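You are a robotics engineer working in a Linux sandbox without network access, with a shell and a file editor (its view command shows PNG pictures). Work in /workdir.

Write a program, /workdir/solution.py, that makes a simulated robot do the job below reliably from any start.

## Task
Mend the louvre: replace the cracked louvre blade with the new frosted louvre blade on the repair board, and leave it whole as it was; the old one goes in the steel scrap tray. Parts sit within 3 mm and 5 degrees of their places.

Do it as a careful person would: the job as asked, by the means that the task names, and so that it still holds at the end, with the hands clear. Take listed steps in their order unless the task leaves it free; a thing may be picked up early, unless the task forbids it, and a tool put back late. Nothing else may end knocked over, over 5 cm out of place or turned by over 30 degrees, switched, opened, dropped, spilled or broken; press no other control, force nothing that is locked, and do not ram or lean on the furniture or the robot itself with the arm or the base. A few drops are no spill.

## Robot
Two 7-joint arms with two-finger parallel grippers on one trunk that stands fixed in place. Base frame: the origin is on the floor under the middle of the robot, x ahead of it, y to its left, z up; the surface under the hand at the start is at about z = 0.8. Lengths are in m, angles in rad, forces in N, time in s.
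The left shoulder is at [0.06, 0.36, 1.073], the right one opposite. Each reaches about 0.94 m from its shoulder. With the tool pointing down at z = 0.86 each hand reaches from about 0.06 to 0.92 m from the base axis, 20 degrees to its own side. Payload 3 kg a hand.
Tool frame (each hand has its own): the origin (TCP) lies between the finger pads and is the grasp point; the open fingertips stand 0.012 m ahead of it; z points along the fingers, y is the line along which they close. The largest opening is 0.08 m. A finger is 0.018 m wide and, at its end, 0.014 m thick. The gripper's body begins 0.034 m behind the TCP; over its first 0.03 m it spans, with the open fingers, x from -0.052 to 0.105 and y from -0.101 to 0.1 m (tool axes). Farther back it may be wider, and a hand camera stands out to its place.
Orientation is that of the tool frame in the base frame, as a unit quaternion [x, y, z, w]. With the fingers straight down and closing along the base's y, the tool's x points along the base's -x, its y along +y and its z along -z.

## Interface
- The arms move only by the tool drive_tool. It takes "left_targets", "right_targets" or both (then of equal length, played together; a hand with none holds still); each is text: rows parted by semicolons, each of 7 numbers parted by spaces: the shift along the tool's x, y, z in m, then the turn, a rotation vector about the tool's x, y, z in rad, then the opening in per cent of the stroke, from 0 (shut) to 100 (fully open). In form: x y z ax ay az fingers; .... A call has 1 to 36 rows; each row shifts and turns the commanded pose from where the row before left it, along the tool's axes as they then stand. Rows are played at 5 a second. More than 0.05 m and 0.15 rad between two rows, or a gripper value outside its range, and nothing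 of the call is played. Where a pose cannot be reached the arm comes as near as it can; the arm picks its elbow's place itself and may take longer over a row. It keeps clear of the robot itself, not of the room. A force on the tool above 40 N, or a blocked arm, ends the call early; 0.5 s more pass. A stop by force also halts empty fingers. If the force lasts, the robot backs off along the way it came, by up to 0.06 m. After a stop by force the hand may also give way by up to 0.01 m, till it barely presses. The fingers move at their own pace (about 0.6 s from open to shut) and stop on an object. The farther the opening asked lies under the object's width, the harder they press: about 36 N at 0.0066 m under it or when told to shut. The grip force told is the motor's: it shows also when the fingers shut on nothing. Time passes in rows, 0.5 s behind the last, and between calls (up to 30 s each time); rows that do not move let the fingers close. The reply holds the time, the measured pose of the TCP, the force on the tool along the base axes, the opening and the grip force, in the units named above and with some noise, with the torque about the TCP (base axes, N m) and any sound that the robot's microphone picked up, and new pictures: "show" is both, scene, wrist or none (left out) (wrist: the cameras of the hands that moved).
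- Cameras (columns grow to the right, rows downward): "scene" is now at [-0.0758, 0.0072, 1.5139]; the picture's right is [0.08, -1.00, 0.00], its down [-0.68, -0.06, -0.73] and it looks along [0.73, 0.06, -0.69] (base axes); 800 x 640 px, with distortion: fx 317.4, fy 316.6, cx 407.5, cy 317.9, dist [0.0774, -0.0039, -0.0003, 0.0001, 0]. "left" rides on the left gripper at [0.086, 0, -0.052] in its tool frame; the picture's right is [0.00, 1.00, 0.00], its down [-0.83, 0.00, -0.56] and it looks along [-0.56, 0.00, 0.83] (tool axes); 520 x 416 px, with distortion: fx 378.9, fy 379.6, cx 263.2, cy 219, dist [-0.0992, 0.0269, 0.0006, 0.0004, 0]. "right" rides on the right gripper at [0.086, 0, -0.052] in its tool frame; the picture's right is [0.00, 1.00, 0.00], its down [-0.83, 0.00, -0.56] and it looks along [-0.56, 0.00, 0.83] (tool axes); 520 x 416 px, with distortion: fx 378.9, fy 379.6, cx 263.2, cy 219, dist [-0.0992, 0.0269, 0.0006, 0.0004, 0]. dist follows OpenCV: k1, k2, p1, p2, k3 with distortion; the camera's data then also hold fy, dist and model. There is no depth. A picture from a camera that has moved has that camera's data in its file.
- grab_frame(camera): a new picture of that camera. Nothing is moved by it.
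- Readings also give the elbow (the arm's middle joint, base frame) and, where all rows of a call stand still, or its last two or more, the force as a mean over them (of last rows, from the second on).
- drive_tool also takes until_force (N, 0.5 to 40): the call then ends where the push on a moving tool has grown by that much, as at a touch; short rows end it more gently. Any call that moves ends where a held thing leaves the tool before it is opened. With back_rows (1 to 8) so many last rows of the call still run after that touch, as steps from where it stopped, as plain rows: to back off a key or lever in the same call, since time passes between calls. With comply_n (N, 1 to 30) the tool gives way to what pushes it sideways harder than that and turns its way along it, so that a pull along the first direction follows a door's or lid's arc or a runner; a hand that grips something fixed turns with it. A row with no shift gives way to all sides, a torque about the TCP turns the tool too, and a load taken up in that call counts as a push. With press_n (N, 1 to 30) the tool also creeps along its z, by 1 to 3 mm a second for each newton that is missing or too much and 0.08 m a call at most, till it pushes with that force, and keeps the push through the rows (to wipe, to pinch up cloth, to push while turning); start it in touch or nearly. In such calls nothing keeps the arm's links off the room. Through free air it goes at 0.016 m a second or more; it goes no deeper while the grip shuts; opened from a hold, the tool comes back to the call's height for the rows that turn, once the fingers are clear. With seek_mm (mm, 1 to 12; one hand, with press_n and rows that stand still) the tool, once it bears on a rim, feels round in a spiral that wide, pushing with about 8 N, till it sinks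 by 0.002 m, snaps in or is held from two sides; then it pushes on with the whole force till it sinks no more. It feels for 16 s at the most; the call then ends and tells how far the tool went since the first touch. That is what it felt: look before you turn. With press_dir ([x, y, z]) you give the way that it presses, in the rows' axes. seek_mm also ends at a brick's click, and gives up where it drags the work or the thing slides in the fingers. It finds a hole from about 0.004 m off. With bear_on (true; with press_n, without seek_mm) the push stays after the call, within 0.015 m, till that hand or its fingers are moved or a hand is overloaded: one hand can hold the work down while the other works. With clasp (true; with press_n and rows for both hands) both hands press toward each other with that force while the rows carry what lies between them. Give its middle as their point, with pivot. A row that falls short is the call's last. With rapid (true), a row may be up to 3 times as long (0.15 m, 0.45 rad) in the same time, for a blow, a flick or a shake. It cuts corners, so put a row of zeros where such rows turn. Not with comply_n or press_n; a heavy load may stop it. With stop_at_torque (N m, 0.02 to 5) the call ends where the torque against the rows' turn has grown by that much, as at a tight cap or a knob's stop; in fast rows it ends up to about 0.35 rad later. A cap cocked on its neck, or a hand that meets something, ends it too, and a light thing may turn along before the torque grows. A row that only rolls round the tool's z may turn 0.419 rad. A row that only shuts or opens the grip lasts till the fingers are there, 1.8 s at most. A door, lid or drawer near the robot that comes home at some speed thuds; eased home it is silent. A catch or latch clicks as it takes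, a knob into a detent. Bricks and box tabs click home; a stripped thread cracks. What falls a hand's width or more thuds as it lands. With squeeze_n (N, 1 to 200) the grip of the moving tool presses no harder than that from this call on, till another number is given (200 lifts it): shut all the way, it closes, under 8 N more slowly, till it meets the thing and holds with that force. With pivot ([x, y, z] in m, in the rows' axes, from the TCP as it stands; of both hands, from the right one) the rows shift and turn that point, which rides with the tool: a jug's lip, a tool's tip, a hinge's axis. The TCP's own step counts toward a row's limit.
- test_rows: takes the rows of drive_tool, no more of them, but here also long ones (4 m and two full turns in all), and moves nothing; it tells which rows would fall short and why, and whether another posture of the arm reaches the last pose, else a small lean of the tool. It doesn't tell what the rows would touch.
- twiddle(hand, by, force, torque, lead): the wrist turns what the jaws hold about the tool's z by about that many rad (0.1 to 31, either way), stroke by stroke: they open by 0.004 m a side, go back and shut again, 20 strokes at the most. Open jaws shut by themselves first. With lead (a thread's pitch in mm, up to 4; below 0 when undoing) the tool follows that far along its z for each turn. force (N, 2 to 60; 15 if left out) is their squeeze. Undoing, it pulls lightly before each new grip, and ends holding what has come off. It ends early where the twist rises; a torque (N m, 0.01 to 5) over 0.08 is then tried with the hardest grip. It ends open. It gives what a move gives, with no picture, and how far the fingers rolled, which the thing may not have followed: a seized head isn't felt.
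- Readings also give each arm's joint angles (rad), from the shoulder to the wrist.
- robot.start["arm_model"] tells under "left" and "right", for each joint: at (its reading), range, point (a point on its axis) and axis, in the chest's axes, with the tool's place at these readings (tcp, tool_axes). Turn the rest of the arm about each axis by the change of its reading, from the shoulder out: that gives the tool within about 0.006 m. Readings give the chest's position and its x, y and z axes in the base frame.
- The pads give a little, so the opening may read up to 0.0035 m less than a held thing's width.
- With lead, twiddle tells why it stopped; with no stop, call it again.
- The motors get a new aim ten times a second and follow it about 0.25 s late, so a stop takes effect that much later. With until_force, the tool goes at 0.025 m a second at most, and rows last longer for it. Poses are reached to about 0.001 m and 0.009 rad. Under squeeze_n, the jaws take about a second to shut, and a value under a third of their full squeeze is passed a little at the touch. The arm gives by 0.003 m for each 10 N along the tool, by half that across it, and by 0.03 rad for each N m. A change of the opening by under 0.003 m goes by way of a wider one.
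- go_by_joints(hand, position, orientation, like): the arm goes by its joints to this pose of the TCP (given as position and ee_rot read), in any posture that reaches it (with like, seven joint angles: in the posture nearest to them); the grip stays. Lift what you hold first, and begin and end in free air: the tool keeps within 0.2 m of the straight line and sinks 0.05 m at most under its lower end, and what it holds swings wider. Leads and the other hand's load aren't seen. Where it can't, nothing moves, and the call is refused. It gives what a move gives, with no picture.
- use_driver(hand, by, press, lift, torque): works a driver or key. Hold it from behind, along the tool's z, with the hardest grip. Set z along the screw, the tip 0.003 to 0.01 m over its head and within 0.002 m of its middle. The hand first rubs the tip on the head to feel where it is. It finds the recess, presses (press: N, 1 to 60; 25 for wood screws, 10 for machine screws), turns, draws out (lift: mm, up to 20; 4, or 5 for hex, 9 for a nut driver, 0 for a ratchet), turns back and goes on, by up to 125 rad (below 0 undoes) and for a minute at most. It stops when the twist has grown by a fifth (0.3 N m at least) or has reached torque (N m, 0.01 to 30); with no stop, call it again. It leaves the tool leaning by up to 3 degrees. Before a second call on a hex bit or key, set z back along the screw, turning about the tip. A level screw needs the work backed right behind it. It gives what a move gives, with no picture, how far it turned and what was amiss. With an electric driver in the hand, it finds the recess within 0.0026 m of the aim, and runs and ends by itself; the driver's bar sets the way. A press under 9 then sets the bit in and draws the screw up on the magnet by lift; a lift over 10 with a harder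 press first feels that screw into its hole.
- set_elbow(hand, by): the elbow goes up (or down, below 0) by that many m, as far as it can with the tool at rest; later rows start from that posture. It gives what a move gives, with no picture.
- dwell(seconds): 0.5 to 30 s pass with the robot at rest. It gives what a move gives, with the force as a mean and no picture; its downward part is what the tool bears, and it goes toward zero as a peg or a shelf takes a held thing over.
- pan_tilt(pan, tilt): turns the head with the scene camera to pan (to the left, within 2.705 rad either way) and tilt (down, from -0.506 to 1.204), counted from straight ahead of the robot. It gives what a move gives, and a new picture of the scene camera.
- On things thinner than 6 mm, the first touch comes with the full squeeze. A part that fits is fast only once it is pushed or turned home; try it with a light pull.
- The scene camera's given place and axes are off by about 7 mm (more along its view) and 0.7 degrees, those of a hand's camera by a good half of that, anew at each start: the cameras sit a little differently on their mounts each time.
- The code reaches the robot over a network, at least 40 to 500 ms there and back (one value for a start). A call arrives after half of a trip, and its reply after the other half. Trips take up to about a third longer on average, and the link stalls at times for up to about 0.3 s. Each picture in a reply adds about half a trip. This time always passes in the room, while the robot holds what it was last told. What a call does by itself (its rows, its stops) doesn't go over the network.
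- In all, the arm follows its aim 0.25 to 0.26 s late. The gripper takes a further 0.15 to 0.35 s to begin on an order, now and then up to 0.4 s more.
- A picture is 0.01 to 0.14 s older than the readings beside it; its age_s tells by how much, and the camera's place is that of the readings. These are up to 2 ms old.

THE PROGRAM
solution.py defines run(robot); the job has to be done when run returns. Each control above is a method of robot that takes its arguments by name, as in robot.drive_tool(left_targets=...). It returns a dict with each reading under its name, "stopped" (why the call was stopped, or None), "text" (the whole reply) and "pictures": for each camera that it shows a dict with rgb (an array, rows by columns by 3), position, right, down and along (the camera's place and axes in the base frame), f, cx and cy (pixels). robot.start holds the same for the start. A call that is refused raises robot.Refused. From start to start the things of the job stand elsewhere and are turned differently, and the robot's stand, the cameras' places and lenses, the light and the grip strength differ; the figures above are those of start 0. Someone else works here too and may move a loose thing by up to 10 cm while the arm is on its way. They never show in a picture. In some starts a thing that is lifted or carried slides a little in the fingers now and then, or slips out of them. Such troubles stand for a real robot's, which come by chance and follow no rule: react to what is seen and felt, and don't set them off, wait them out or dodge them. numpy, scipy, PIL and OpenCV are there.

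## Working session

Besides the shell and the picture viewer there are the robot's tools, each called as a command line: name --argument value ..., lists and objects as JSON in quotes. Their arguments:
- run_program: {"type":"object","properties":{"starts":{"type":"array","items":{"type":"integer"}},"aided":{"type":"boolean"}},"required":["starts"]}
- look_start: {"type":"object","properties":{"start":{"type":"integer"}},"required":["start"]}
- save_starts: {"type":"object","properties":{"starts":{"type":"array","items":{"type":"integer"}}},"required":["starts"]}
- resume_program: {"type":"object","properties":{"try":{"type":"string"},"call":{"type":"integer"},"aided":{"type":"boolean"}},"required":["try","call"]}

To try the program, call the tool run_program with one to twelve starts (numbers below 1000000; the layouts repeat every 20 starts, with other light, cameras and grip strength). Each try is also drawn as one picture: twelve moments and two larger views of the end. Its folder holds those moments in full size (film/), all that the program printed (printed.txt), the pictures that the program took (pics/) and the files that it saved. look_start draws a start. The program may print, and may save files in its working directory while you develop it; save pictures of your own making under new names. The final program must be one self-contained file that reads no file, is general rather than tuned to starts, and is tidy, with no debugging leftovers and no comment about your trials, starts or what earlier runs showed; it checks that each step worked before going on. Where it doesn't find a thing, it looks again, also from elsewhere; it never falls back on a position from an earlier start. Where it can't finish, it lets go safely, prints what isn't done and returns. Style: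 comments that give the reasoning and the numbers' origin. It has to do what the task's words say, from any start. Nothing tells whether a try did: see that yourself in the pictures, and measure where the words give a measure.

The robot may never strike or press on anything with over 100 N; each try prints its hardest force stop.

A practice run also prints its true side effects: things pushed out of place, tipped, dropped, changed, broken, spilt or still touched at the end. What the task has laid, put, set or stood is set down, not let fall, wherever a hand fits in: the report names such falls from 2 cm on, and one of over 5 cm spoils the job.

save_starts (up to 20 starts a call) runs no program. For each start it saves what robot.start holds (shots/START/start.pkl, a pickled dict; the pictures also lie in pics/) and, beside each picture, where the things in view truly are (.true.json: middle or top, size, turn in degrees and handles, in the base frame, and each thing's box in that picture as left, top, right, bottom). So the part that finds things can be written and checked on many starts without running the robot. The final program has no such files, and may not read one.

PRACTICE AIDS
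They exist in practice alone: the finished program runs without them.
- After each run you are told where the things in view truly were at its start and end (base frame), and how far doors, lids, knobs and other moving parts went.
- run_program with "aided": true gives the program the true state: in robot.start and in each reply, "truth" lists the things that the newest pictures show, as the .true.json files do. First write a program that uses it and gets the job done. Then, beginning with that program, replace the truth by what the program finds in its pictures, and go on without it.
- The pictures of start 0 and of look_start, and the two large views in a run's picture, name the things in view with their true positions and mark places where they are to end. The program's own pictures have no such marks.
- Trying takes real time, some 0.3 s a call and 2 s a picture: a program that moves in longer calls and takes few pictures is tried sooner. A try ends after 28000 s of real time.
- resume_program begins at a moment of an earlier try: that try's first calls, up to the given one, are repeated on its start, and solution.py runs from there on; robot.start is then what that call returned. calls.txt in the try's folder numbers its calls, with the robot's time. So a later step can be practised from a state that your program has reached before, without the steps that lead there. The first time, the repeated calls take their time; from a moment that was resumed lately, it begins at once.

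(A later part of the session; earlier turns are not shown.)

```bash
cd /workdir; cmp solution.py /tmp/final1.py && echo same; ls runs | tail -15; for d in runs/029_*; do echo $d $(wc -c < $d/printed.txt) $(wc -l < $d/calls.txt); done
```

```text
same
027_start213
027_start216
027_start218
028_start146
028_start148
029_start220
029_start226
029_start227
029_start228
029_start230
029_start232
029_start234
029_start235
029_start237
029_start239
runs/029_start220 0 176
runs/029_start226 0 180
runs/029_start227 0 190
runs/029_start228 0 184
runs/029_start230 0 188
runs/029_start232 0 184
runs/029_start234 0 176
runs/029_start235 0 176
runs/029_start237 0 188
runs/029_start239 0 184
```

```bash
cd /workdir; ls runs/029_start227 runs/029_start227/film; sed -n 1,140p solution.py
```

```text
runs/029_start227:
calls.txt
film
film.png
pics
printed.txt
solution.py

runs/029_start227/film:
00_0s.png
01_18s.png
02_40s.png
03_67s.png
04_90s.png
05_110s.png
06_134s.png
07_162s.png
08_193s.png
09_242s.png
10_285s.png
11_329s.png
"""Mend the louvre: swap its cracked blade for the new one, and lay the old one in the scrap tray.

The blades lie in sloping rails and come out toward the robot, but only once the red keeper bar in
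front of them is lifted from its socket. One hand holds the keeper while the other handles a blade.
The tray is on the right and the new blade on the left, so the hands change roles half way, and the
keeper stands in its own socket meanwhile:

    left lifts the keeper, right takes the cracked blade to the tray, left seats the keeper;
    right lifts the keeper, left brings the new blade to the empty slot, right seats the keeper.

Places are found by fitting box models to the edges in the pictures. Socket and rails leave only
about 1 mm of play, so just before a part goes in, both hand cameras measure how it lies in the
fingers, and the last stretch is felt. Lengths are in m and angles in rad unless marked MM or DEG.
"""
from contextlib import suppress

import cv2
import numpy as np
from scipy.optimize import least_squares
from scipy.spatial.transform import Rotation

MM = 1e-3
DEG = np.pi / 180
EX, EY, EZ = np.eye(3)


class Failed(Exception):
    """A step that could not be done; the text says which."""


class Slipped(Failed):
    """A part has left the fingers."""


# ---------------------------------------------------------------- poses (4 x 4 matrices)

def pose(position=(0, 0, 0), turn=(0, 0, 0)):
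    """A pose from a position and a rotation vector or matrix."""
    out = np.eye(4)
    turn = np.asarray(turn, float)
    out[:3, :3] = turn if turn.ndim == 2 else Rotation.from_rotvec(turn).as_matrix()
    out[:3, 3] = position
    return out


def shift(x=0.0, y=0.0, z=0.0):
    return pose((x, y, z))


def turned(axis, angle):
    return pose(turn=np.asarray(axis) * angle)


def tool_axes(along, closing):
    """A tool orientation from the fingers' direction and their closing line."""
    return pose(turn=np.column_stack([np.cross(closing, along), closing, along]))


def inv(p):
    return pose(-p[:3, :3].T @ p[:3, 3], p[:3, :3].T)


def apply(p, points):
    return np.asarray(points, float) @ p[:3, :3].T + p[:3, 3]


def rotvec(p):
    return Rotation.from_matrix(p[:3, :3]).as_rotvec()


def heading(p):
    return np.arctan2(p[1, 0], p[0, 0])


def difference(a, b):
    """Distance and angle between two poses."""
    d = inv(a) @ b
    return np.linalg.norm(d[:3, 3]), np.linalg.norm(rotvec(d))


def between(a, b, share):
    """The pose that share of the way from a to b: straight line, even turn."""
    turn = a @ pose(turn=share * rotvec(inv(a) @ b))
    return pose(a[:3, 3] + share * (b[:3, 3] - a[:3, 3]), turn[:3, :3])


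def levelled(p, height):
    """p at this height, and turned a little so that its most upright axis is quite upright."""
    axis = p[:3, np.abs(p[2, :3]).argmax()]
    return pose((*p[:2, 3], height), (pose(turn=np.cross(axis, EZ) / axis[2]) @ p)[:3, :3])


def unit(v):
    return v / np.linalg.norm(v, axis=-1, keepdims=True)


# ---------------------------------------------------------------- shapes (lists of boxes)

def box(x, y, z, frame=np.eye(4)):
    """A box from its three spans in mm, as (pose of its middle, half sizes)."""
    spans = np.array([x, y, z], float) * MM
    return frame @ pose(spans.mean(1)), np.abs(spans[:, 1] - spans[:, 0]) / 2


def placed(p, boxes):
    return [(p @ middle, half) for middle, half in boxes]


def edge_points(boxes, spacing):
    """Points along all edges of the boxes, and the normals of the two faces that meet at each."""
    points, faces = [], []
    for middle, half in boxes:
        for axis in range(3):
            count, across = int(round(2 * half[axis] / spacing)), [(axis + 1) % 3, (axis + 2) % 3]
            for signs in ((1, 1), (1, -1), (-1, 1), (-1, -1)) if count else ():
                local = np.empty((count, 3))
                local[:, axis] = (np.arange(count) + 0.5) * 2 / count - 1
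                local[:, across] = signs
                points.append(apply(middle, local * half))
                faces.append(np.tile((middle[:3, across] * signs).T, (count, 1, 1)))
    return np.vstack(points), *np.vstack(faces).swapaxes(0, 1)


def hidden(eye, points, boxes):
    """Which points have a box between them and the eye. The boxes are shrunk by 0.3 mm so
    that an edge is not hidden by the box it belongs to."""
    out = np.zeros(len(points), bool)
    for middle, half in boxes:
        start = (eye - middle[:3, 3]) @ middle[:3, :3]
        ray = (points - eye) @ middle[:3, :3] + 1e-12
        half = np.maximum(half - 0.3 * MM, 1e-6)
        a, b = (-half - start) / ray, (half - start) / ray
        enter, leave = np.minimum(a, b).max(1), np.maximum(a, b).min(1)
        out |= (enter < leave) & (enter < 1) & (leave > 0)
    return out


def clearance(some, others):
    """Least distance between two shapes, below zero where they overlap. Two boxes come
    nearest at an edge of one of them, so points on the edges are enough."""
```

run_program --starts '[241,242,243,244,245,249,251,253,256,258]'

```text
start 241: the program ran to its end; ended at 313 s after 184 calls; force stops 0; side effects: none; picture: runs/030_start241/film.png
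truly, at the start (base frame, m): louvre frame middle [0.476, -0.05, 0.933], turned -73.0 degrees; frosted louvre blade middle [0.476, -0.05, 0.874], turned -73.0 degrees; frosted louvre blade middle [0.448, 0.144, 0.857], turned 2.0 degrees; frosted louvre blade middle [0.476, -0.05, 0.986], turned -73.0 degrees; red keeper bar middle [0.474, -0.116, 0.956], turned -73.0 degrees; cracked louvre blade middle [0.476, -0.05, 0.93], turned -73.0 degrees; steel scrap tray top [0.465, -0.276, 0.813], turned -88.0 degrees; top square of the stack middle [0.675, 0.165, 0.973], turned -89.0 degrees; stacked glass square middle [0.677, 0.165, 0.968], turned -90.0 degrees; stacked glass square middle [0.674, 0.167, 0.963], turned -90.0 degrees; stacked glass square middle [0.674, 0.166, 0.958], turned -90.0 degrees; stacked glass square middle [0.674, 0.164, 0.953], turned -89.0 degrees; stacked glass square middle [0.674, 0.165, 0.948], turned -89.0 degrees; stacked glass square middle [0.674, 0.165, 0.943], turned -89.0 degrees; stacked glass square middle [0.672, 0.165, 0.938], turned -89.0 degrees; stacked glass square middle [0.673, 0.165, 0.933], turned -89.0 degrees
truly, at the end (base frame, m): louvre frame middle [0.476, -0.05, 0.933], turned -73.0 degrees; frosted louvre blade middle [0.476, -0.05, 0.874], turned -73.0 degrees; frosted louvre blade middle [0.476, -0.051, 0.93], turned -73.0 degrees; frosted louvre blade middle [0.476, -0.05, 0.986], turned -73.0 degrees; red keeper bar middle [0.474, -0.115, 0.955], turned -73.0 degrees; cracked louvre blade middle [0.461, -0.261, 0.815], turned -178.0 degrees; steel scrap tray top [0.465, -0.275, 0.813], turned -88.0 degrees; second square of the single glass strip middle [0.411, -0.499, 0.802], turned -91.0 degrees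; top square of the stack middle [0.675, 0.165, 0.973], turned -89.0 degrees; stacked glass square middle [0.677, 0.165, 0.968], turned -90.0 degrees; stacked glass square middle [0.674, 0.167, 0.963], turned -90.0 degrees; stacked glass square middle [0.674, 0.166, 0.958], turned -90.0 degrees; first square of the single glass strip middle [0.302, -0.497, 0.802], turned -91.0 degrees; stacked glass square middle [0.674, 0.164, 0.953], turned -89.0 degrees; stacked glass square middle [0.674, 0.165, 0.948], turned -89.0 degrees; stacked glass square middle [0.674, 0.165, 0.943], turned -89.0 degrees

start 242: the program ran to its end; ended at 315 s after 184 calls; force stops 0; side effects: none; picture: runs/030_start242/film.png
truly, at the start (base frame, m): louvre frame middle [0.422, 0.075, 0.933], turned -87.0 degrees; frosted louvre blade middle [0.422, 0.075, 0.874], turned -87.0 degrees; frosted louvre blade middle [0.418, 0.23, 0.857], turned 4.0 degrees; frosted louvre blade middle [0.422, 0.075, 0.986], turned -87.0 degrees; red keeper bar middle [0.404, 0.012, 0.956], turned -87.0 degrees; cracked louvre blade middle [0.422, 0.075, 0.93], turned -87.0 degrees; steel scrap tray top [0.45, -0.189, 0.813], turned -86.0 degrees; top square of the stack middle [0.675, 0.315, 0.973], turned -89.0 degrees; stacked glass square middle [0.677, 0.315, 0.968], turned -90.0 degrees; stacked glass square middle [0.674, 0.317, 0.963], turned -90.0 degrees; stacked glass square middle [0.674, 0.316, 0.958], turned -90.0 degrees; stacked glass square middle [0.674, 0.314, 0.953], turned -89.0 degrees; stacked glass square middle [0.674, 0.315, 0.948], turned -89.0 degrees; stacked glass square middle [0.674, 0.315, 0.943], turned -89.0 degrees; stacked glass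 square middle [0.672, 0.315, 0.938], turned -89.0 degrees; stacked glass square middle [0.673, 0.315, 0.933], turned -89.0 degrees
truly, at the end (base frame, m): louvre frame middle [0.422, 0.075, 0.933], turned -87.0 degrees; frosted louvre blade middle [0.422, 0.075, 0.874], turned -87.0 degrees; frosted louvre blade middle [0.422, 0.076, 0.93], turned -87.0 degrees; frosted louvre blade middle [0.422, 0.075, 0.986], turned -87.0 degrees; red keeper bar middle [0.404, 0.011, 0.956], turned -87.0 degrees; cracked louvre blade middle [0.444, -0.172, 0.815], turned -175.0 degrees; steel scrap tray top [0.45, -0.186, 0.813], turned -85.0 degrees; top square of the stack middle [0.675, 0.315, 0.973], turned -89.0 degrees; stacked glass square middle [0.677, 0.315, 0.968], turned -90.0 degrees; stacked glass square middle [0.674, 0.317, 0.963], turned -90.0 degrees; second square of the single glass strip middle [0.411, -0.349, 0.802], turned -91.0 degrees; stacked glass square middle [0.674, 0.316, 0.958], turned -90.0 degrees; stacked glass square middle [0.674, 0.314, 0.953], turned -89.0 degrees; stacked glass square middle [0.674, 0.315, 0.948], turned -89.0 degrees; stacked glass square middle [0.674, 0.315, 0.943], turned -89.0 degrees; steel scrap tray middle [0.45, -0.186, 0.826], turned -85.0 degrees

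start 243: the program ran to its end; ended at 325 s after 176 calls; force stops 0; side effects: none; picture: runs/030_start243/film.png
truly, at the start (base frame, m): louvre frame middle [0.391, -0.026, 0.933], turned -84.0 degrees; frosted louvre blade middle [0.391, -0.026, 0.874], turned -84.0 degrees; frosted louvre blade middle [0.385, 0.193, 0.857], turned 0.0 degrees; frosted louvre blade middle [0.391, -0.026, 0.986], turned -84.0 degrees; red keeper bar middle [0.376, -0.09, 0.956], turned -84.0 degrees; cracked louvre blade middle [0.391, -0.026, 0.93], turned -84.0 degrees; steel scrap tray top [0.385, -0.227, 0.813], turned -90.0 degrees; top square of the stack middle [0.625, 0.215, 0.973], turned -89.0 degrees; stacked glass square middle [0.627, 0.215, 0.968], turned -90.0 degrees; stacked glass square middle [0.624, 0.217, 0.963], turned -90.0 degrees; stacked glass square middle [0.624, 0.216, 0.958], turned -90.0 degrees; stacked glass square middle [0.624, 0.214, 0.953], turned -89.0 degrees; stacked glass square middle [0.624, 0.215, 0.948], turned -89.0 degrees; stacked glass square middle [0.624, 0.215, 0.943], turned -89.0 degrees; stacked glass square middle [0.622, 0.215, 0.938], turned -89.0 degrees; stacked glass square middle [0.623, 0.215, 0.933], turned -89.0 degrees
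truly, at the end (base frame, m): louvre frame middle [0.391, -0.026, 0.933], turned -84.0 degrees; frosted louvre blade middle [0.391, -0.026, 0.874], turned -84.0 degrees; frosted louvre blade middle [0.391, -0.026, 0.93], turned -84.0 degrees; frosted louvre blade middle [0.391, -0.026, 0.986], turned -84.0 degrees; red keeper bar middle [0.376, -0.091, 0.956], turned -84.0 degrees; cracked louvre blade middle [0.381, -0.213, 0.815], turned 180.0 degrees; steel scrap tray top [0.385, -0.227, 0.813], turned -90.0 degrees; top square of the stack middle [0.625, 0.215, 0.973], turned -89.0 degrees; stacked glass square middle [0.627, 0.215, 0.968], turned -90.0 degrees; stacked glass square middle [0.624, 0.217, 0.963], turned -90.0 degrees; stacked glass square middle [0.624, 0.216, 0.958], turned -90.0 degrees; stacked glass square middle [0.624, 0.214, 0.953], turned -89.0 degrees; stacked glass square middle [0.624, 0.215, 0.948], turned -89.0 degrees; stacked glass square middle [0.624, 0.215, 0.943], turned -89.0 degrees; stacked glass square middle [0.622, 0.215, 0.938], turned -89.0 degrees; stacked glass square middle [0.623, 0.215, 0.933], turned -89.0 degrees

start 244: the program ran to its end; ended at 337 s after 180 calls; force stops 0; side effects: none; picture: runs/030_start244/film.png
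truly, at the start (base frame, m): louvre frame middle [0.381, -0.036, 0.933], turned -108.0 degrees; frosted louvre blade middle [0.381, -0.036, 0.874], turned -108.0 degrees; frosted louvre blade middle [0.367, 0.143, 0.857], turned -3.0 degrees; frosted louvre blade middle [0.381, -0.036, 0.986], turned -108.0 degrees; red keeper bar middle [0.342, -0.089, 0.956], turned -108.0 degrees; cracked louvre blade middle [0.381, -0.036, 0.93], turned -108.0 degrees; steel scrap tray top [0.348, -0.277, 0.813], turned -93.0 degrees; top square of the stack middle [0.625, 0.216, 0.973], turned -89.0 degrees; stacked glass square middle [0.627, 0.215, 0.968], turned -90.0 degrees; stacked glass square middle [0.624, 0.217, 0.963], turned -90.0 degrees; stacked glass square middle [0.624, 0.216, 0.958], turned -90.0 degrees; stacked glass square middle [0.624, 0.214, 0.953], turned -89.0 degrees; stacked glass square middle [0.624, 0.215, 0.948], turned -89.0 degrees; stacked glass square middle [0.624, 0.216, 0.943], turned -89.0 degrees; stacked glass square middle [0.622, 0.215, 0.938], turned -89.0 degrees; stacked glass square middle [0.623, 0.216, 0.933], turned -89.0 degrees
truly, at the end (base frame, m): louvre frame middle [0.381, -0.036, 0.933], turned -108.0 degrees; frosted louvre blade middle [0.381, -0.036, 0.874], turned -108.0 degrees; frosted louvre blade middle [0.381, -0.036, 0.93], turned -108.0 degrees; frosted louvre blade middle [0.381, -0.036, 0.986], turned -108.0 degrees; red keeper bar middle [0.341, -0.089, 0.956], turned -108.0 degrees; cracked louvre blade middle [0.347, -0.261, 0.815], turned 177.0 degrees; steel scrap tray top [0.348, -0.275, 0.813], turned -93.0 degrees; top square of the stack middle [0.625, 0.216, 0.973], turned -89.0 degrees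; stacked glass square middle [0.627, 0.215, 0.968], turned -90.0 degrees; stacked glass square middle [0.624, 0.217, 0.963], turned -90.0 degrees; stacked glass square middle [0.624, 0.216, 0.958], turned -90.0 degrees; stacked glass square middle [0.624, 0.214, 0.953], turned -89.0 degrees; stacked glass square middle [0.624, 0.215, 0.948], turned -89.0 degrees; stacked glass square middle [0.624, 0.216, 0.943], turned -89.0 degrees; stacked glass square middle [0.622, 0.215, 0.938], turned -89.0 degrees; stacked glass square middle [0.623, 0.216, 0.933], turned -89.0 degrees

start 245: the program ran to its end; ended at 333 s after 188 calls; force stops 0; side effects: none; picture: runs/030_start245/film.png
truly, at the start (base frame, m): louvre frame middle [0.426, 0.004, 0.933], turned -95.0 degrees; frosted louvre blade middle [0.426, 0.004, 0.874], turned -95.0 degrees; frosted louvre blade middle [0.428, 0.171, 0.857], turned -2.0 degrees; frosted louvre blade middle [0.426, 0.004, 0.986], turned -95.0 degrees; red keeper bar middle [0.399, -0.056, 0.956], turned -95.0 degrees; cracked louvre blade middle [0.426, 0.004, 0.93], turned -95.0 degrees; steel scrap tray top [0.413, -0.249, 0.813], turned -92.0 degrees; top square of the stack middle [0.675, 0.266, 0.973], turned -89.0 degrees; stacked glass square middle [0.677, 0.265, 0.968], turned -90.0 degrees; stacked glass square middle [0.674, 0.267, 0.963], turned -90.0 degrees; stacked glass square middle [0.674, 0.266, 0.958], turned -90.0 degrees; stacked glass square middle [0.674, 0.264, 0.953], turned -89.0 degrees; stacked glass square middle [0.674, 0.265, 0.948], turned -89.0 degrees; stacked glass square middle [0.674, 0.266, 0.943], turned -89.0 degrees; stacked glass square middle [0.672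, 0.265, 0.938], turned -89.0 degrees; stacked glass square middle [0.673, 0.266, 0.933], turned -89.0 degrees
truly, at the end (base frame, m): louvre frame middle [0.426, 0.004, 0.933], turned -95.0 degrees; frosted louvre blade middle [0.426, 0.004, 0.874], turned -95.0 degrees; frosted louvre blade middle [0.426, 0.003, 0.93], turned -95.0 degrees; frosted louvre blade middle [0.426, 0.004, 0.986], turned -95.0 degrees; red keeper bar middle [0.399, -0.056, 0.955], turned -95.0 degrees; cracked louvre blade middle [0.41, -0.233, 0.815], turned 178.0 degrees; steel scrap tray top [0.413, -0.248, 0.813], turned -92.0 degrees; top square of the stack middle [0.675, 0.266, 0.973], turned -89.0 degrees; stacked glass square middle [0.677, 0.265, 0.968], turned -90.0 degrees; stacked glass square middle [0.674, 0.267, 0.963], turned -90.0 degrees; stacked glass square middle [0.674, 0.266, 0.958], turned -90.0 degrees; stacked glass square middle [0.674, 0.264, 0.953], turned -89.0 degrees; stacked glass square middle [0.674, 0.265, 0.948], turned -89.0 degrees; second square of the single glass strip middle [0.411, -0.399, 0.802], turned -91.0 degrees; stacked glass square middle [0.674, 0.266, 0.943], turned -89.0 degrees; stacked glass square middle [0.672, 0.265, 0.938], turned -89.0 degrees

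start 249: the program ran to its end; ended at 315 s after 184 calls; force stops 0; side effects: none; picture: runs/030_start249/film.png
truly, at the start (base frame, m): louvre frame middle [0.437, -0.024, 0.933], turned -107.0 degrees; frosted louvre blade middle [0.437, -0.024, 0.874], turned -107.0 degrees; frosted louvre blade middle [0.461, 0.154, 0.857], turned -2.0 degrees; frosted louvre blade middle [0.437, -0.024, 0.986], turned -107.0 degrees; red keeper bar middle [0.398, -0.078, 0.956], turned -107.0 degrees; cracked louvre blade middle [0.437, -0.024, 0.93], turned -107.0 degrees; steel scrap tray top [0.445, -0.266, 0.813], turned -92.0 degrees; top square of the stack middle [0.725, 0.166, 0.973], turned -89.0 degrees; stacked glass square middle [0.727, 0.165, 0.968], turned -90.0 degrees; stacked glass square middle [0.724, 0.167, 0.963], turned -90.0 degrees; stacked glass square middle [0.724, 0.166, 0.958], turned -90.0 degrees; stacked glass square middle [0.724, 0.164, 0.953], turned -89.0 degrees; stacked glass square middle [0.724, 0.165, 0.948], turned -89.0 degrees; stacked glass square middle [0.724, 0.166, 0.943], turned -89.0 degrees; stacked glass square middle [0.722, 0.165, 0.938], turned -89.0 degrees; stacked glass square middle [0.723, 0.166, 0.933], turned -89.0 degrees
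truly, at the end (base frame, m): louvre frame middle [0.437, -0.024, 0.933], turned -107.0 degrees; frosted louvre blade middle [0.437, -0.024, 0.874], turned -107.0 degrees; frosted louvre blade middle [0.436, -0.025, 0.93], turned -107.0 degrees; frosted louvre blade middle [0.437, -0.024, 0.986], turned -107.0 degrees; red keeper bar middle [0.398, -0.077, 0.956], turned -106.0 degrees; cracked louvre blade middle [0.443, -0.25, 0.815], turned 178.0 degrees; steel scrap tray top [0.445, -0.264, 0.813], turned -92.0 degrees; first square of the single glass strip middle [0.352, -0.497, 0.802], turned -91.0 degrees; second square of the single glass strip middle [0.461, -0.499, 0.802], turned -91.0 degrees; steel scrap tray middle [0.445, -0.264, 0.826], turned -92.0 degrees; third square of the single glass strip middle [0.57, -0.501, 0.802], turned -91.0 degrees; top square of the stack middle [0.725, 0.166, 0.973], turned -89.0 degrees

start 251: the program ran to its end; ended at 336 s after 185 calls; force stops 0; side effects: none; picture: runs/030_start251/film.png
truly, at the start (base frame, m): louvre frame middle [0.584, 0.021, 0.933], turned -92.0 degrees; frosted louvre blade middle [0.584, 0.021, 0.874], turned -92.0 degrees; frosted louvre blade middle [0.595, 0.197, 0.857], turned -4.0 degrees; frosted louvre blade middle [0.584, 0.021, 0.986], turned -92.0 degrees; red keeper bar middle [0.56, -0.04, 0.956], turned -92.0 degrees; cracked louvre blade middle [0.584, 0.021, 0.93], turned -92.0 degrees; steel scrap tray top [0.565, -0.222, 0.813], turned -94.0 degrees; top square of the stack middle [0.825, 0.215, 0.973], turned -89.0 degrees; stacked glass square middle [0.827, 0.215, 0.968], turned -90.0 degrees; stacked glass square middle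 [0.824, 0.217, 0.963], turned -90.0 degrees; stacked glass square middle [0.824, 0.216, 0.958], turned -90.0 degrees; steel scrap tray middle [0.565, -0.222, 0.826], turned -94.0 degrees; stacked glass square middle [0.824, 0.214, 0.953], turned -89.0 degrees; stacked glass square middle [0.824, 0.215, 0.948], turned -89.0 degrees; stacked glass square middle [0.824, 0.215, 0.943], turned -89.0 degrees; stacked glass square middle [0.822, 0.215, 0.938], turned -89.0 degrees
truly, at the end (base frame, m): louvre frame middle [0.584, 0.021, 0.933], turned -92.0 degrees; frosted louvre blade middle [0.585, 0.021, 0.874], turned -92.0 degrees; frosted louvre blade middle [0.585, 0.022, 0.93], turned -92.0 degrees; frosted louvre blade middle [0.585, 0.021, 0.986], turned -92.0 degrees; red keeper bar middle [0.561, -0.04, 0.956], turned -91.0 degrees; cracked louvre blade middle [0.562, -0.207, 0.815], turned 176.0 degrees; steel scrap tray top [0.565, -0.221, 0.813], turned -94.0 degrees; first square of the single glass strip middle [0.452, -0.447, 0.802], turned -91.0 degrees; second square of the single glass strip middle [0.561, -0.449, 0.802], turned -91.0 degrees; steel scrap tray middle [0.565, -0.221, 0.826], turned -94.0 degrees

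start 253: the program ran to its end; ended at 328 s after 184 calls; force stops 0; side effects: none; picture: runs/030_start253/film.png
truly, at the start (base frame, m): louvre frame middle [0.381, -0.118, 0.933], turned -105.0 degrees; frosted louvre blade middle [0.382, -0.118, 0.874], turned -105.0 degrees; frosted louvre blade middle [0.386, 0.084, 0.857], turned 1.0 degrees; frosted louvre blade middle [0.382, -0.118, 0.986], turned -105.0 degrees; red keeper bar middle [0.345, -0.172, 0.956], turned -105.0 degrees; cracked louvre blade middle [0.382, -0.118, 0.93], turned -105.0 degrees; steel scrap tray top [0.393, -0.336, 0.813], turned -89.0 degrees; top square of the stack middle [0.625, 0.166, 0.973], turned -89.0 degrees; stacked glass square middle [0.627, 0.165, 0.968], turned -90.0 degrees; stacked glass square middle [0.624, 0.167, 0.963], turned -90.0 degrees; stacked glass square middle [0.624, 0.166, 0.958], turned -90.0 degrees; stacked glass square middle [0.624, 0.164, 0.953], turned -89.0 degrees; stacked glass square middle [0.624, 0.165, 0.948], turned -89.0 degrees; stacked glass square middle [0.624, 0.166, 0.943], turned -89.0 degrees; stacked glass square middle [0.622, 0.165, 0.938], turned -89.0 degrees; stacked glass square middle [0.623, 0.166, 0.933], turned -89.0 degrees
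truly, at the end (base frame, m): louvre frame middle [0.382, -0.117, 0.933], turned -105.0 degrees; frosted louvre blade middle [0.382, -0.117, 0.874], turned -105.0 degrees; frosted louvre blade middle [0.382, -0.117, 0.93], turned -105.0 degrees; frosted louvre blade middle [0.382, -0.117, 0.986], turned -105.0 degrees; red keeper bar middle [0.346, -0.172, 0.956], turned -104.0 degrees; cracked louvre blade middle [0.389, -0.321, 0.815], turned -179.0 degrees; steel scrap tray top [0.393, -0.335, 0.813], turned -89.0 degrees; top square of the stack middle [0.625, 0.166, 0.973], turned -89.0 degrees; stacked glass square middle [0.627, 0.165, 0.968], turned -90.0 degrees; stacked glass square middle [0.624, 0.167, 0.963], turned -90.0 degrees; stacked glass square middle [0.624, 0.166, 0.958], turned -90.0 degrees; stacked glass square middle [0.624, 0.164, 0.953], turned -89.0 degrees; stacked glass square middle [0.624, 0.165, 0.948], turned -89.0 degrees; stacked glass square middle [0.624, 0.166, 0.943], turned -89.0 degrees; stacked glass square middle [0.622, 0.165, 0.938], turned -89.0 degrees; stacked glass square middle [0.623, 0.166, 0.933], turned -89.0 degrees

start 256: the program ran to its end; ended at 305 s after 177 calls; force stops 0; side effects: none; picture: runs/030_start256/film.png
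truly, at the start (base frame, m): louvre frame middle [0.528, -0.044, 0.933], turned -101.0 degrees; frosted louvre blade middle [0.528, -0.044, 0.874], turned -101.0 degrees; frosted louvre blade middle [0.514, 0.171, 0.857], turned -7.0 degrees; frosted louvre blade middle [0.528, -0.044, 0.986], turned -101.0 degrees; red keeper bar middle [0.494, -0.1, 0.956], turned -101.0 degrees; cracked louvre blade middle [0.528, -0.044, 0.93], turned -101.0 degrees; steel scrap tray top [0.46, -0.246, 0.813], turned -97.0 degrees; top square of the stack middle [0.725, 0.216, 0.973], turned -89.0 degrees; stacked glass square middle [0.727, 0.215, 0.968], turned -90.0 degrees; stacked glass square middle [0.724, 0.217, 0.963], turned -90.0 degrees; stacked glass square middle [0.724, 0.216, 0.958], turned -90.0 degrees; stacked glass square middle [0.724, 0.214, 0.953], turned -89.0 degrees; stacked glass square middle [0.724, 0.215, 0.948], turned -89.0 degrees; stacked glass square middle [0.724, 0.216, 0.943], turned -89.0 degrees; stacked glass square middle [0.722, 0.215, 0.938], turned -89.0 degrees; stacked glass square middle [0.723, 0.216, 0.933], turned -89.0 degrees
truly, at the end (base frame, m): louvre frame middle [0.528, -0.044, 0.933], turned -101.0 degrees; frosted louvre blade middle [0.528, -0.044, 0.874], turned -101.0 degrees; frosted louvre blade middle [0.528, -0.044, 0.93], turned -101.0 degrees; frosted louvre blade middle [0.528, -0.044, 0.986], turned -101.0 degrees; red keeper bar middle [0.495, -0.1, 0.956], turned -102.0 degrees; cracked louvre blade middle [0.459, -0.231, 0.815], turned 173.0 degrees; steel scrap tray top [0.46, -0.245, 0.813], turned -97.0 degrees; first square of the single glass strip middle [0.352, -0.447, 0.802], turned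 -91.0 degrees; second square of the single glass strip middle [0.461, -0.449, 0.802], turned -91.0 degrees; top square of the stack middle [0.725, 0.216, 0.973], turned -89.0 degrees; stacked glass square middle [0.727, 0.215, 0.968], turned -90.0 degrees; stacked glass square middle [0.724, 0.217, 0.963], turned -90.0 degrees; stacked glass square middle [0.724, 0.216, 0.958], turned -90.0 degrees; stacked glass square middle [0.724, 0.214, 0.953], turned -89.0 degrees; third square of the single glass strip middle [0.57, -0.451, 0.802], turned -91.0 degrees; stacked glass square middle [0.724, 0.215, 0.948], turned -89.0 degrees

start 258: the program ran to its end; ended at 359 s after 184 calls; force stops 0; side effects: none; picture: runs/030_start258/film.png
truly, at the start (base frame, m): louvre frame middle [0.363, -0.017, 0.933], turned -106.0 degrees; frosted louvre blade middle [0.363, -0.017, 0.874], turned -106.0 degrees; frosted louvre blade middle [0.351, 0.148, 0.857], turned 3.0 degrees; frosted louvre blade middle [0.363, -0.017, 0.986], turned -106.0 degrees; red keeper bar middle [0.325, -0.071, 0.956], turned -106.0 degrees; cracked louvre blade middle [0.363, -0.017, 0.93], turned -106.0 degrees; steel scrap tray top [0.375, -0.271, 0.813], turned -87.0 degrees; top square of the stack middle [0.625, 0.165, 0.973], turned -89.0 degrees; stacked glass square middle [0.627, 0.165, 0.968], turned -90.0 degrees; stacked glass square middle [0.624, 0.167, 0.963], turned -90.0 degrees; stacked glass square middle [0.624, 0.166, 0.958], turned -90.0 degrees; stacked glass square middle [0.624, 0.164, 0.953], turned -89.0 degrees; stacked glass square middle [0.624, 0.165, 0.948], turned -89.0 degrees; stacked glass square middle [0.624, 0.165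, 0.943], turned -89.0 degrees; stacked glass square middle [0.622, 0.165, 0.938], turned -89.0 degrees; stacked glass square middle [0.623, 0.165, 0.933], turned -89.0 degrees
truly, at the end (base frame, m): louvre frame middle [0.363, -0.017, 0.933], turned -106.0 degrees; frosted louvre blade middle [0.363, -0.017, 0.874], turned -106.0 degrees; frosted louvre blade middle [0.363, -0.015, 0.93], turned -106.0 degrees; frosted louvre blade middle [0.363, -0.017, 0.986], turned -106.0 degrees; red keeper bar middle [0.325, -0.07, 0.956], turned -106.0 degrees; cracked louvre blade middle [0.37, -0.256, 0.815], turned -177.0 degrees; steel scrap tray top [0.375, -0.27, 0.813], turned -87.0 degrees; top square of the stack middle [0.625, 0.165, 0.973], turned -89.0 degrees; stacked glass square middle [0.627, 0.165, 0.968], turned -90.0 degrees; stacked glass square middle [0.624, 0.167, 0.963], turned -90.0 degrees; stacked glass square middle [0.624, 0.166, 0.958], turned -90.0 degrees; stacked glass square middle [0.624, 0.164, 0.953], turned -89.0 degrees; stacked glass square middle [0.624, 0.165, 0.948], turned -89.0 degrees; stacked glass square middle [0.624, 0.165, 0.943], turned -89.0 degrees; stacked glass square middle [0.622, 0.165, 0.938], turned -89.0 degrees; second square of the single glass strip middle [0.361, -0.499, 0.802], turned -91.0 degrees
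```

```bash
cd /workdir; cmp solution.py /tmp/final1.py && echo same; for d in runs/029_* runs/030_*; do echo $d printed=$(wc -c < $d/printed.txt) calls=$(wc -l < $d/calls.txt) $(cmp -s $d/solution.py solution.py && echo samefile); done; head -20 runs/030_start251/calls.txt | cut -c1-220; grep -n -i "slip\|left the\|leaves" runs/029_*/calls.txt runs/030_*/calls.txt | head
```

```text
same
runs/029_start220 printed=0 calls=176 samefile
runs/029_start226 printed=0 calls=180 samefile
runs/029_start227 printed=0 calls=190 samefile
runs/029_start228 printed=0 calls=184 samefile
runs/029_start230 printed=0 calls=188 samefile
runs/029_start232 printed=0 calls=184 samefile
runs/029_start234 printed=0 calls=176 samefile
runs/029_start235 printed=0 calls=176 samefile
runs/029_start237 printed=0 calls=188 samefile
runs/029_start239 printed=0 calls=184 samefile
runs/030_start241 printed=0 calls=184 samefile
runs/030_start242 printed=0 calls=184 samefile
runs/030_start243 printed=0 calls=176 samefile
runs/030_start244 printed=0 calls=180 samefile
runs/030_start245 printed=0 calls=188 samefile
runs/030_start249 printed=0 calls=184 samefile
runs/030_start251 printed=0 calls=185 samefile
runs/030_start253 printed=0 calls=184 samefile
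runs/030_start256 printed=0 calls=177 samefile
runs/030_start258 printed=0 calls=184 samefile
1 3.9 s drive_tool
2 6.5 s go_by_joints
3 7.5 s drive_tool
4 9.0 s go_by_joints
5 12.1 s drive_tool
6 13.2 s dwell
7 13.4 s grab_frame
8 20.7 s drive_tool
9 21.8 s dwell
10 22.0 s grab_frame
11 29.7 s drive_tool
12 30.7 s drive_tool
13 32.9 s go_by_joints
14 36.7 s drive_tool
15 37.9 s dwell
16 38.0 s grab_frame
17 45.1 s drive_tool
18 46.2 s dwell
19 46.4 s grab_frame
20 53.7 s drive_tool
```

View /workdir/runs/030_start258/film.png

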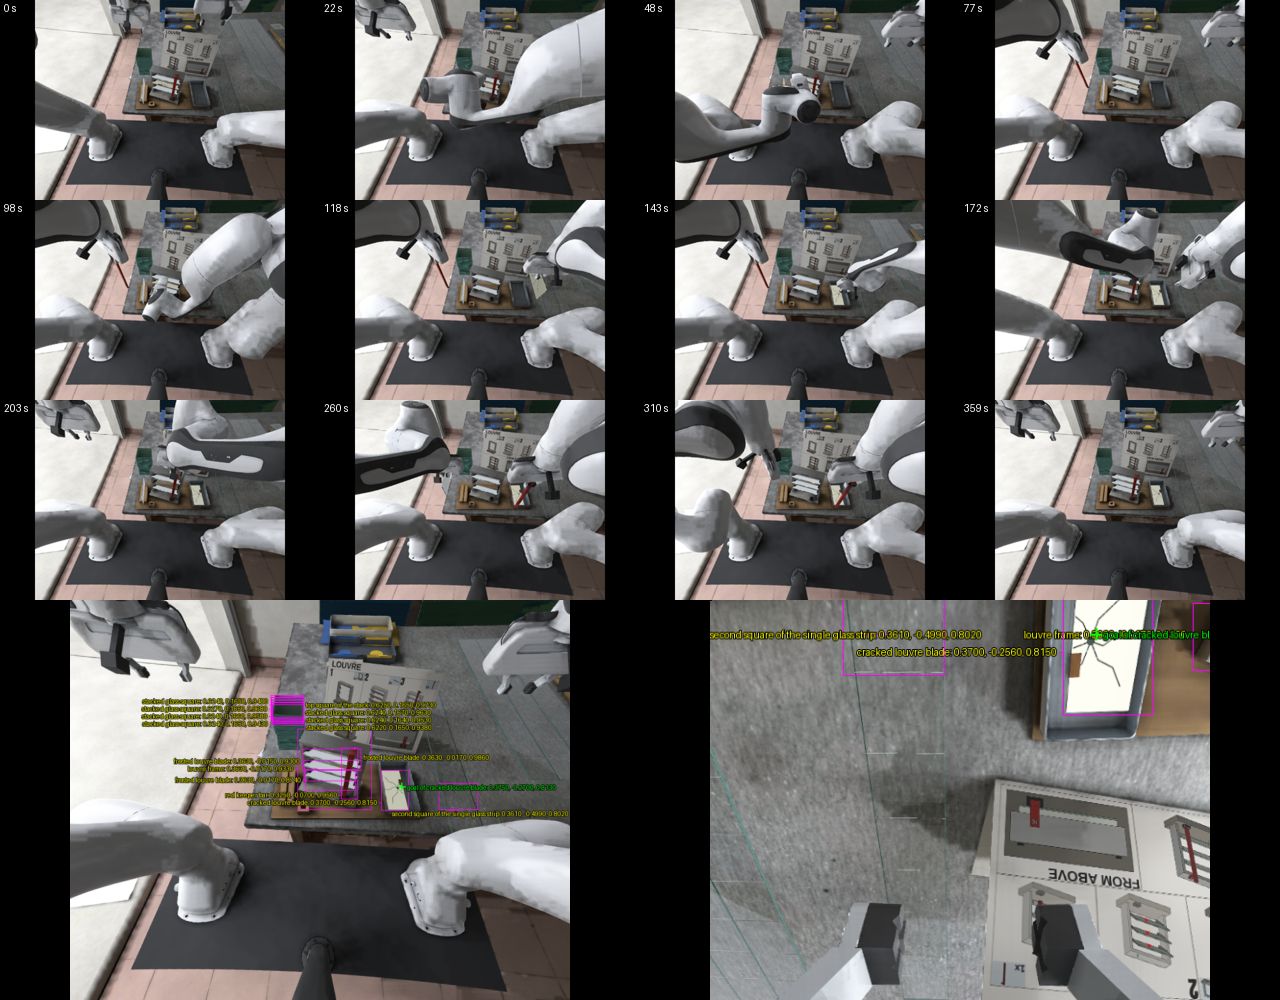

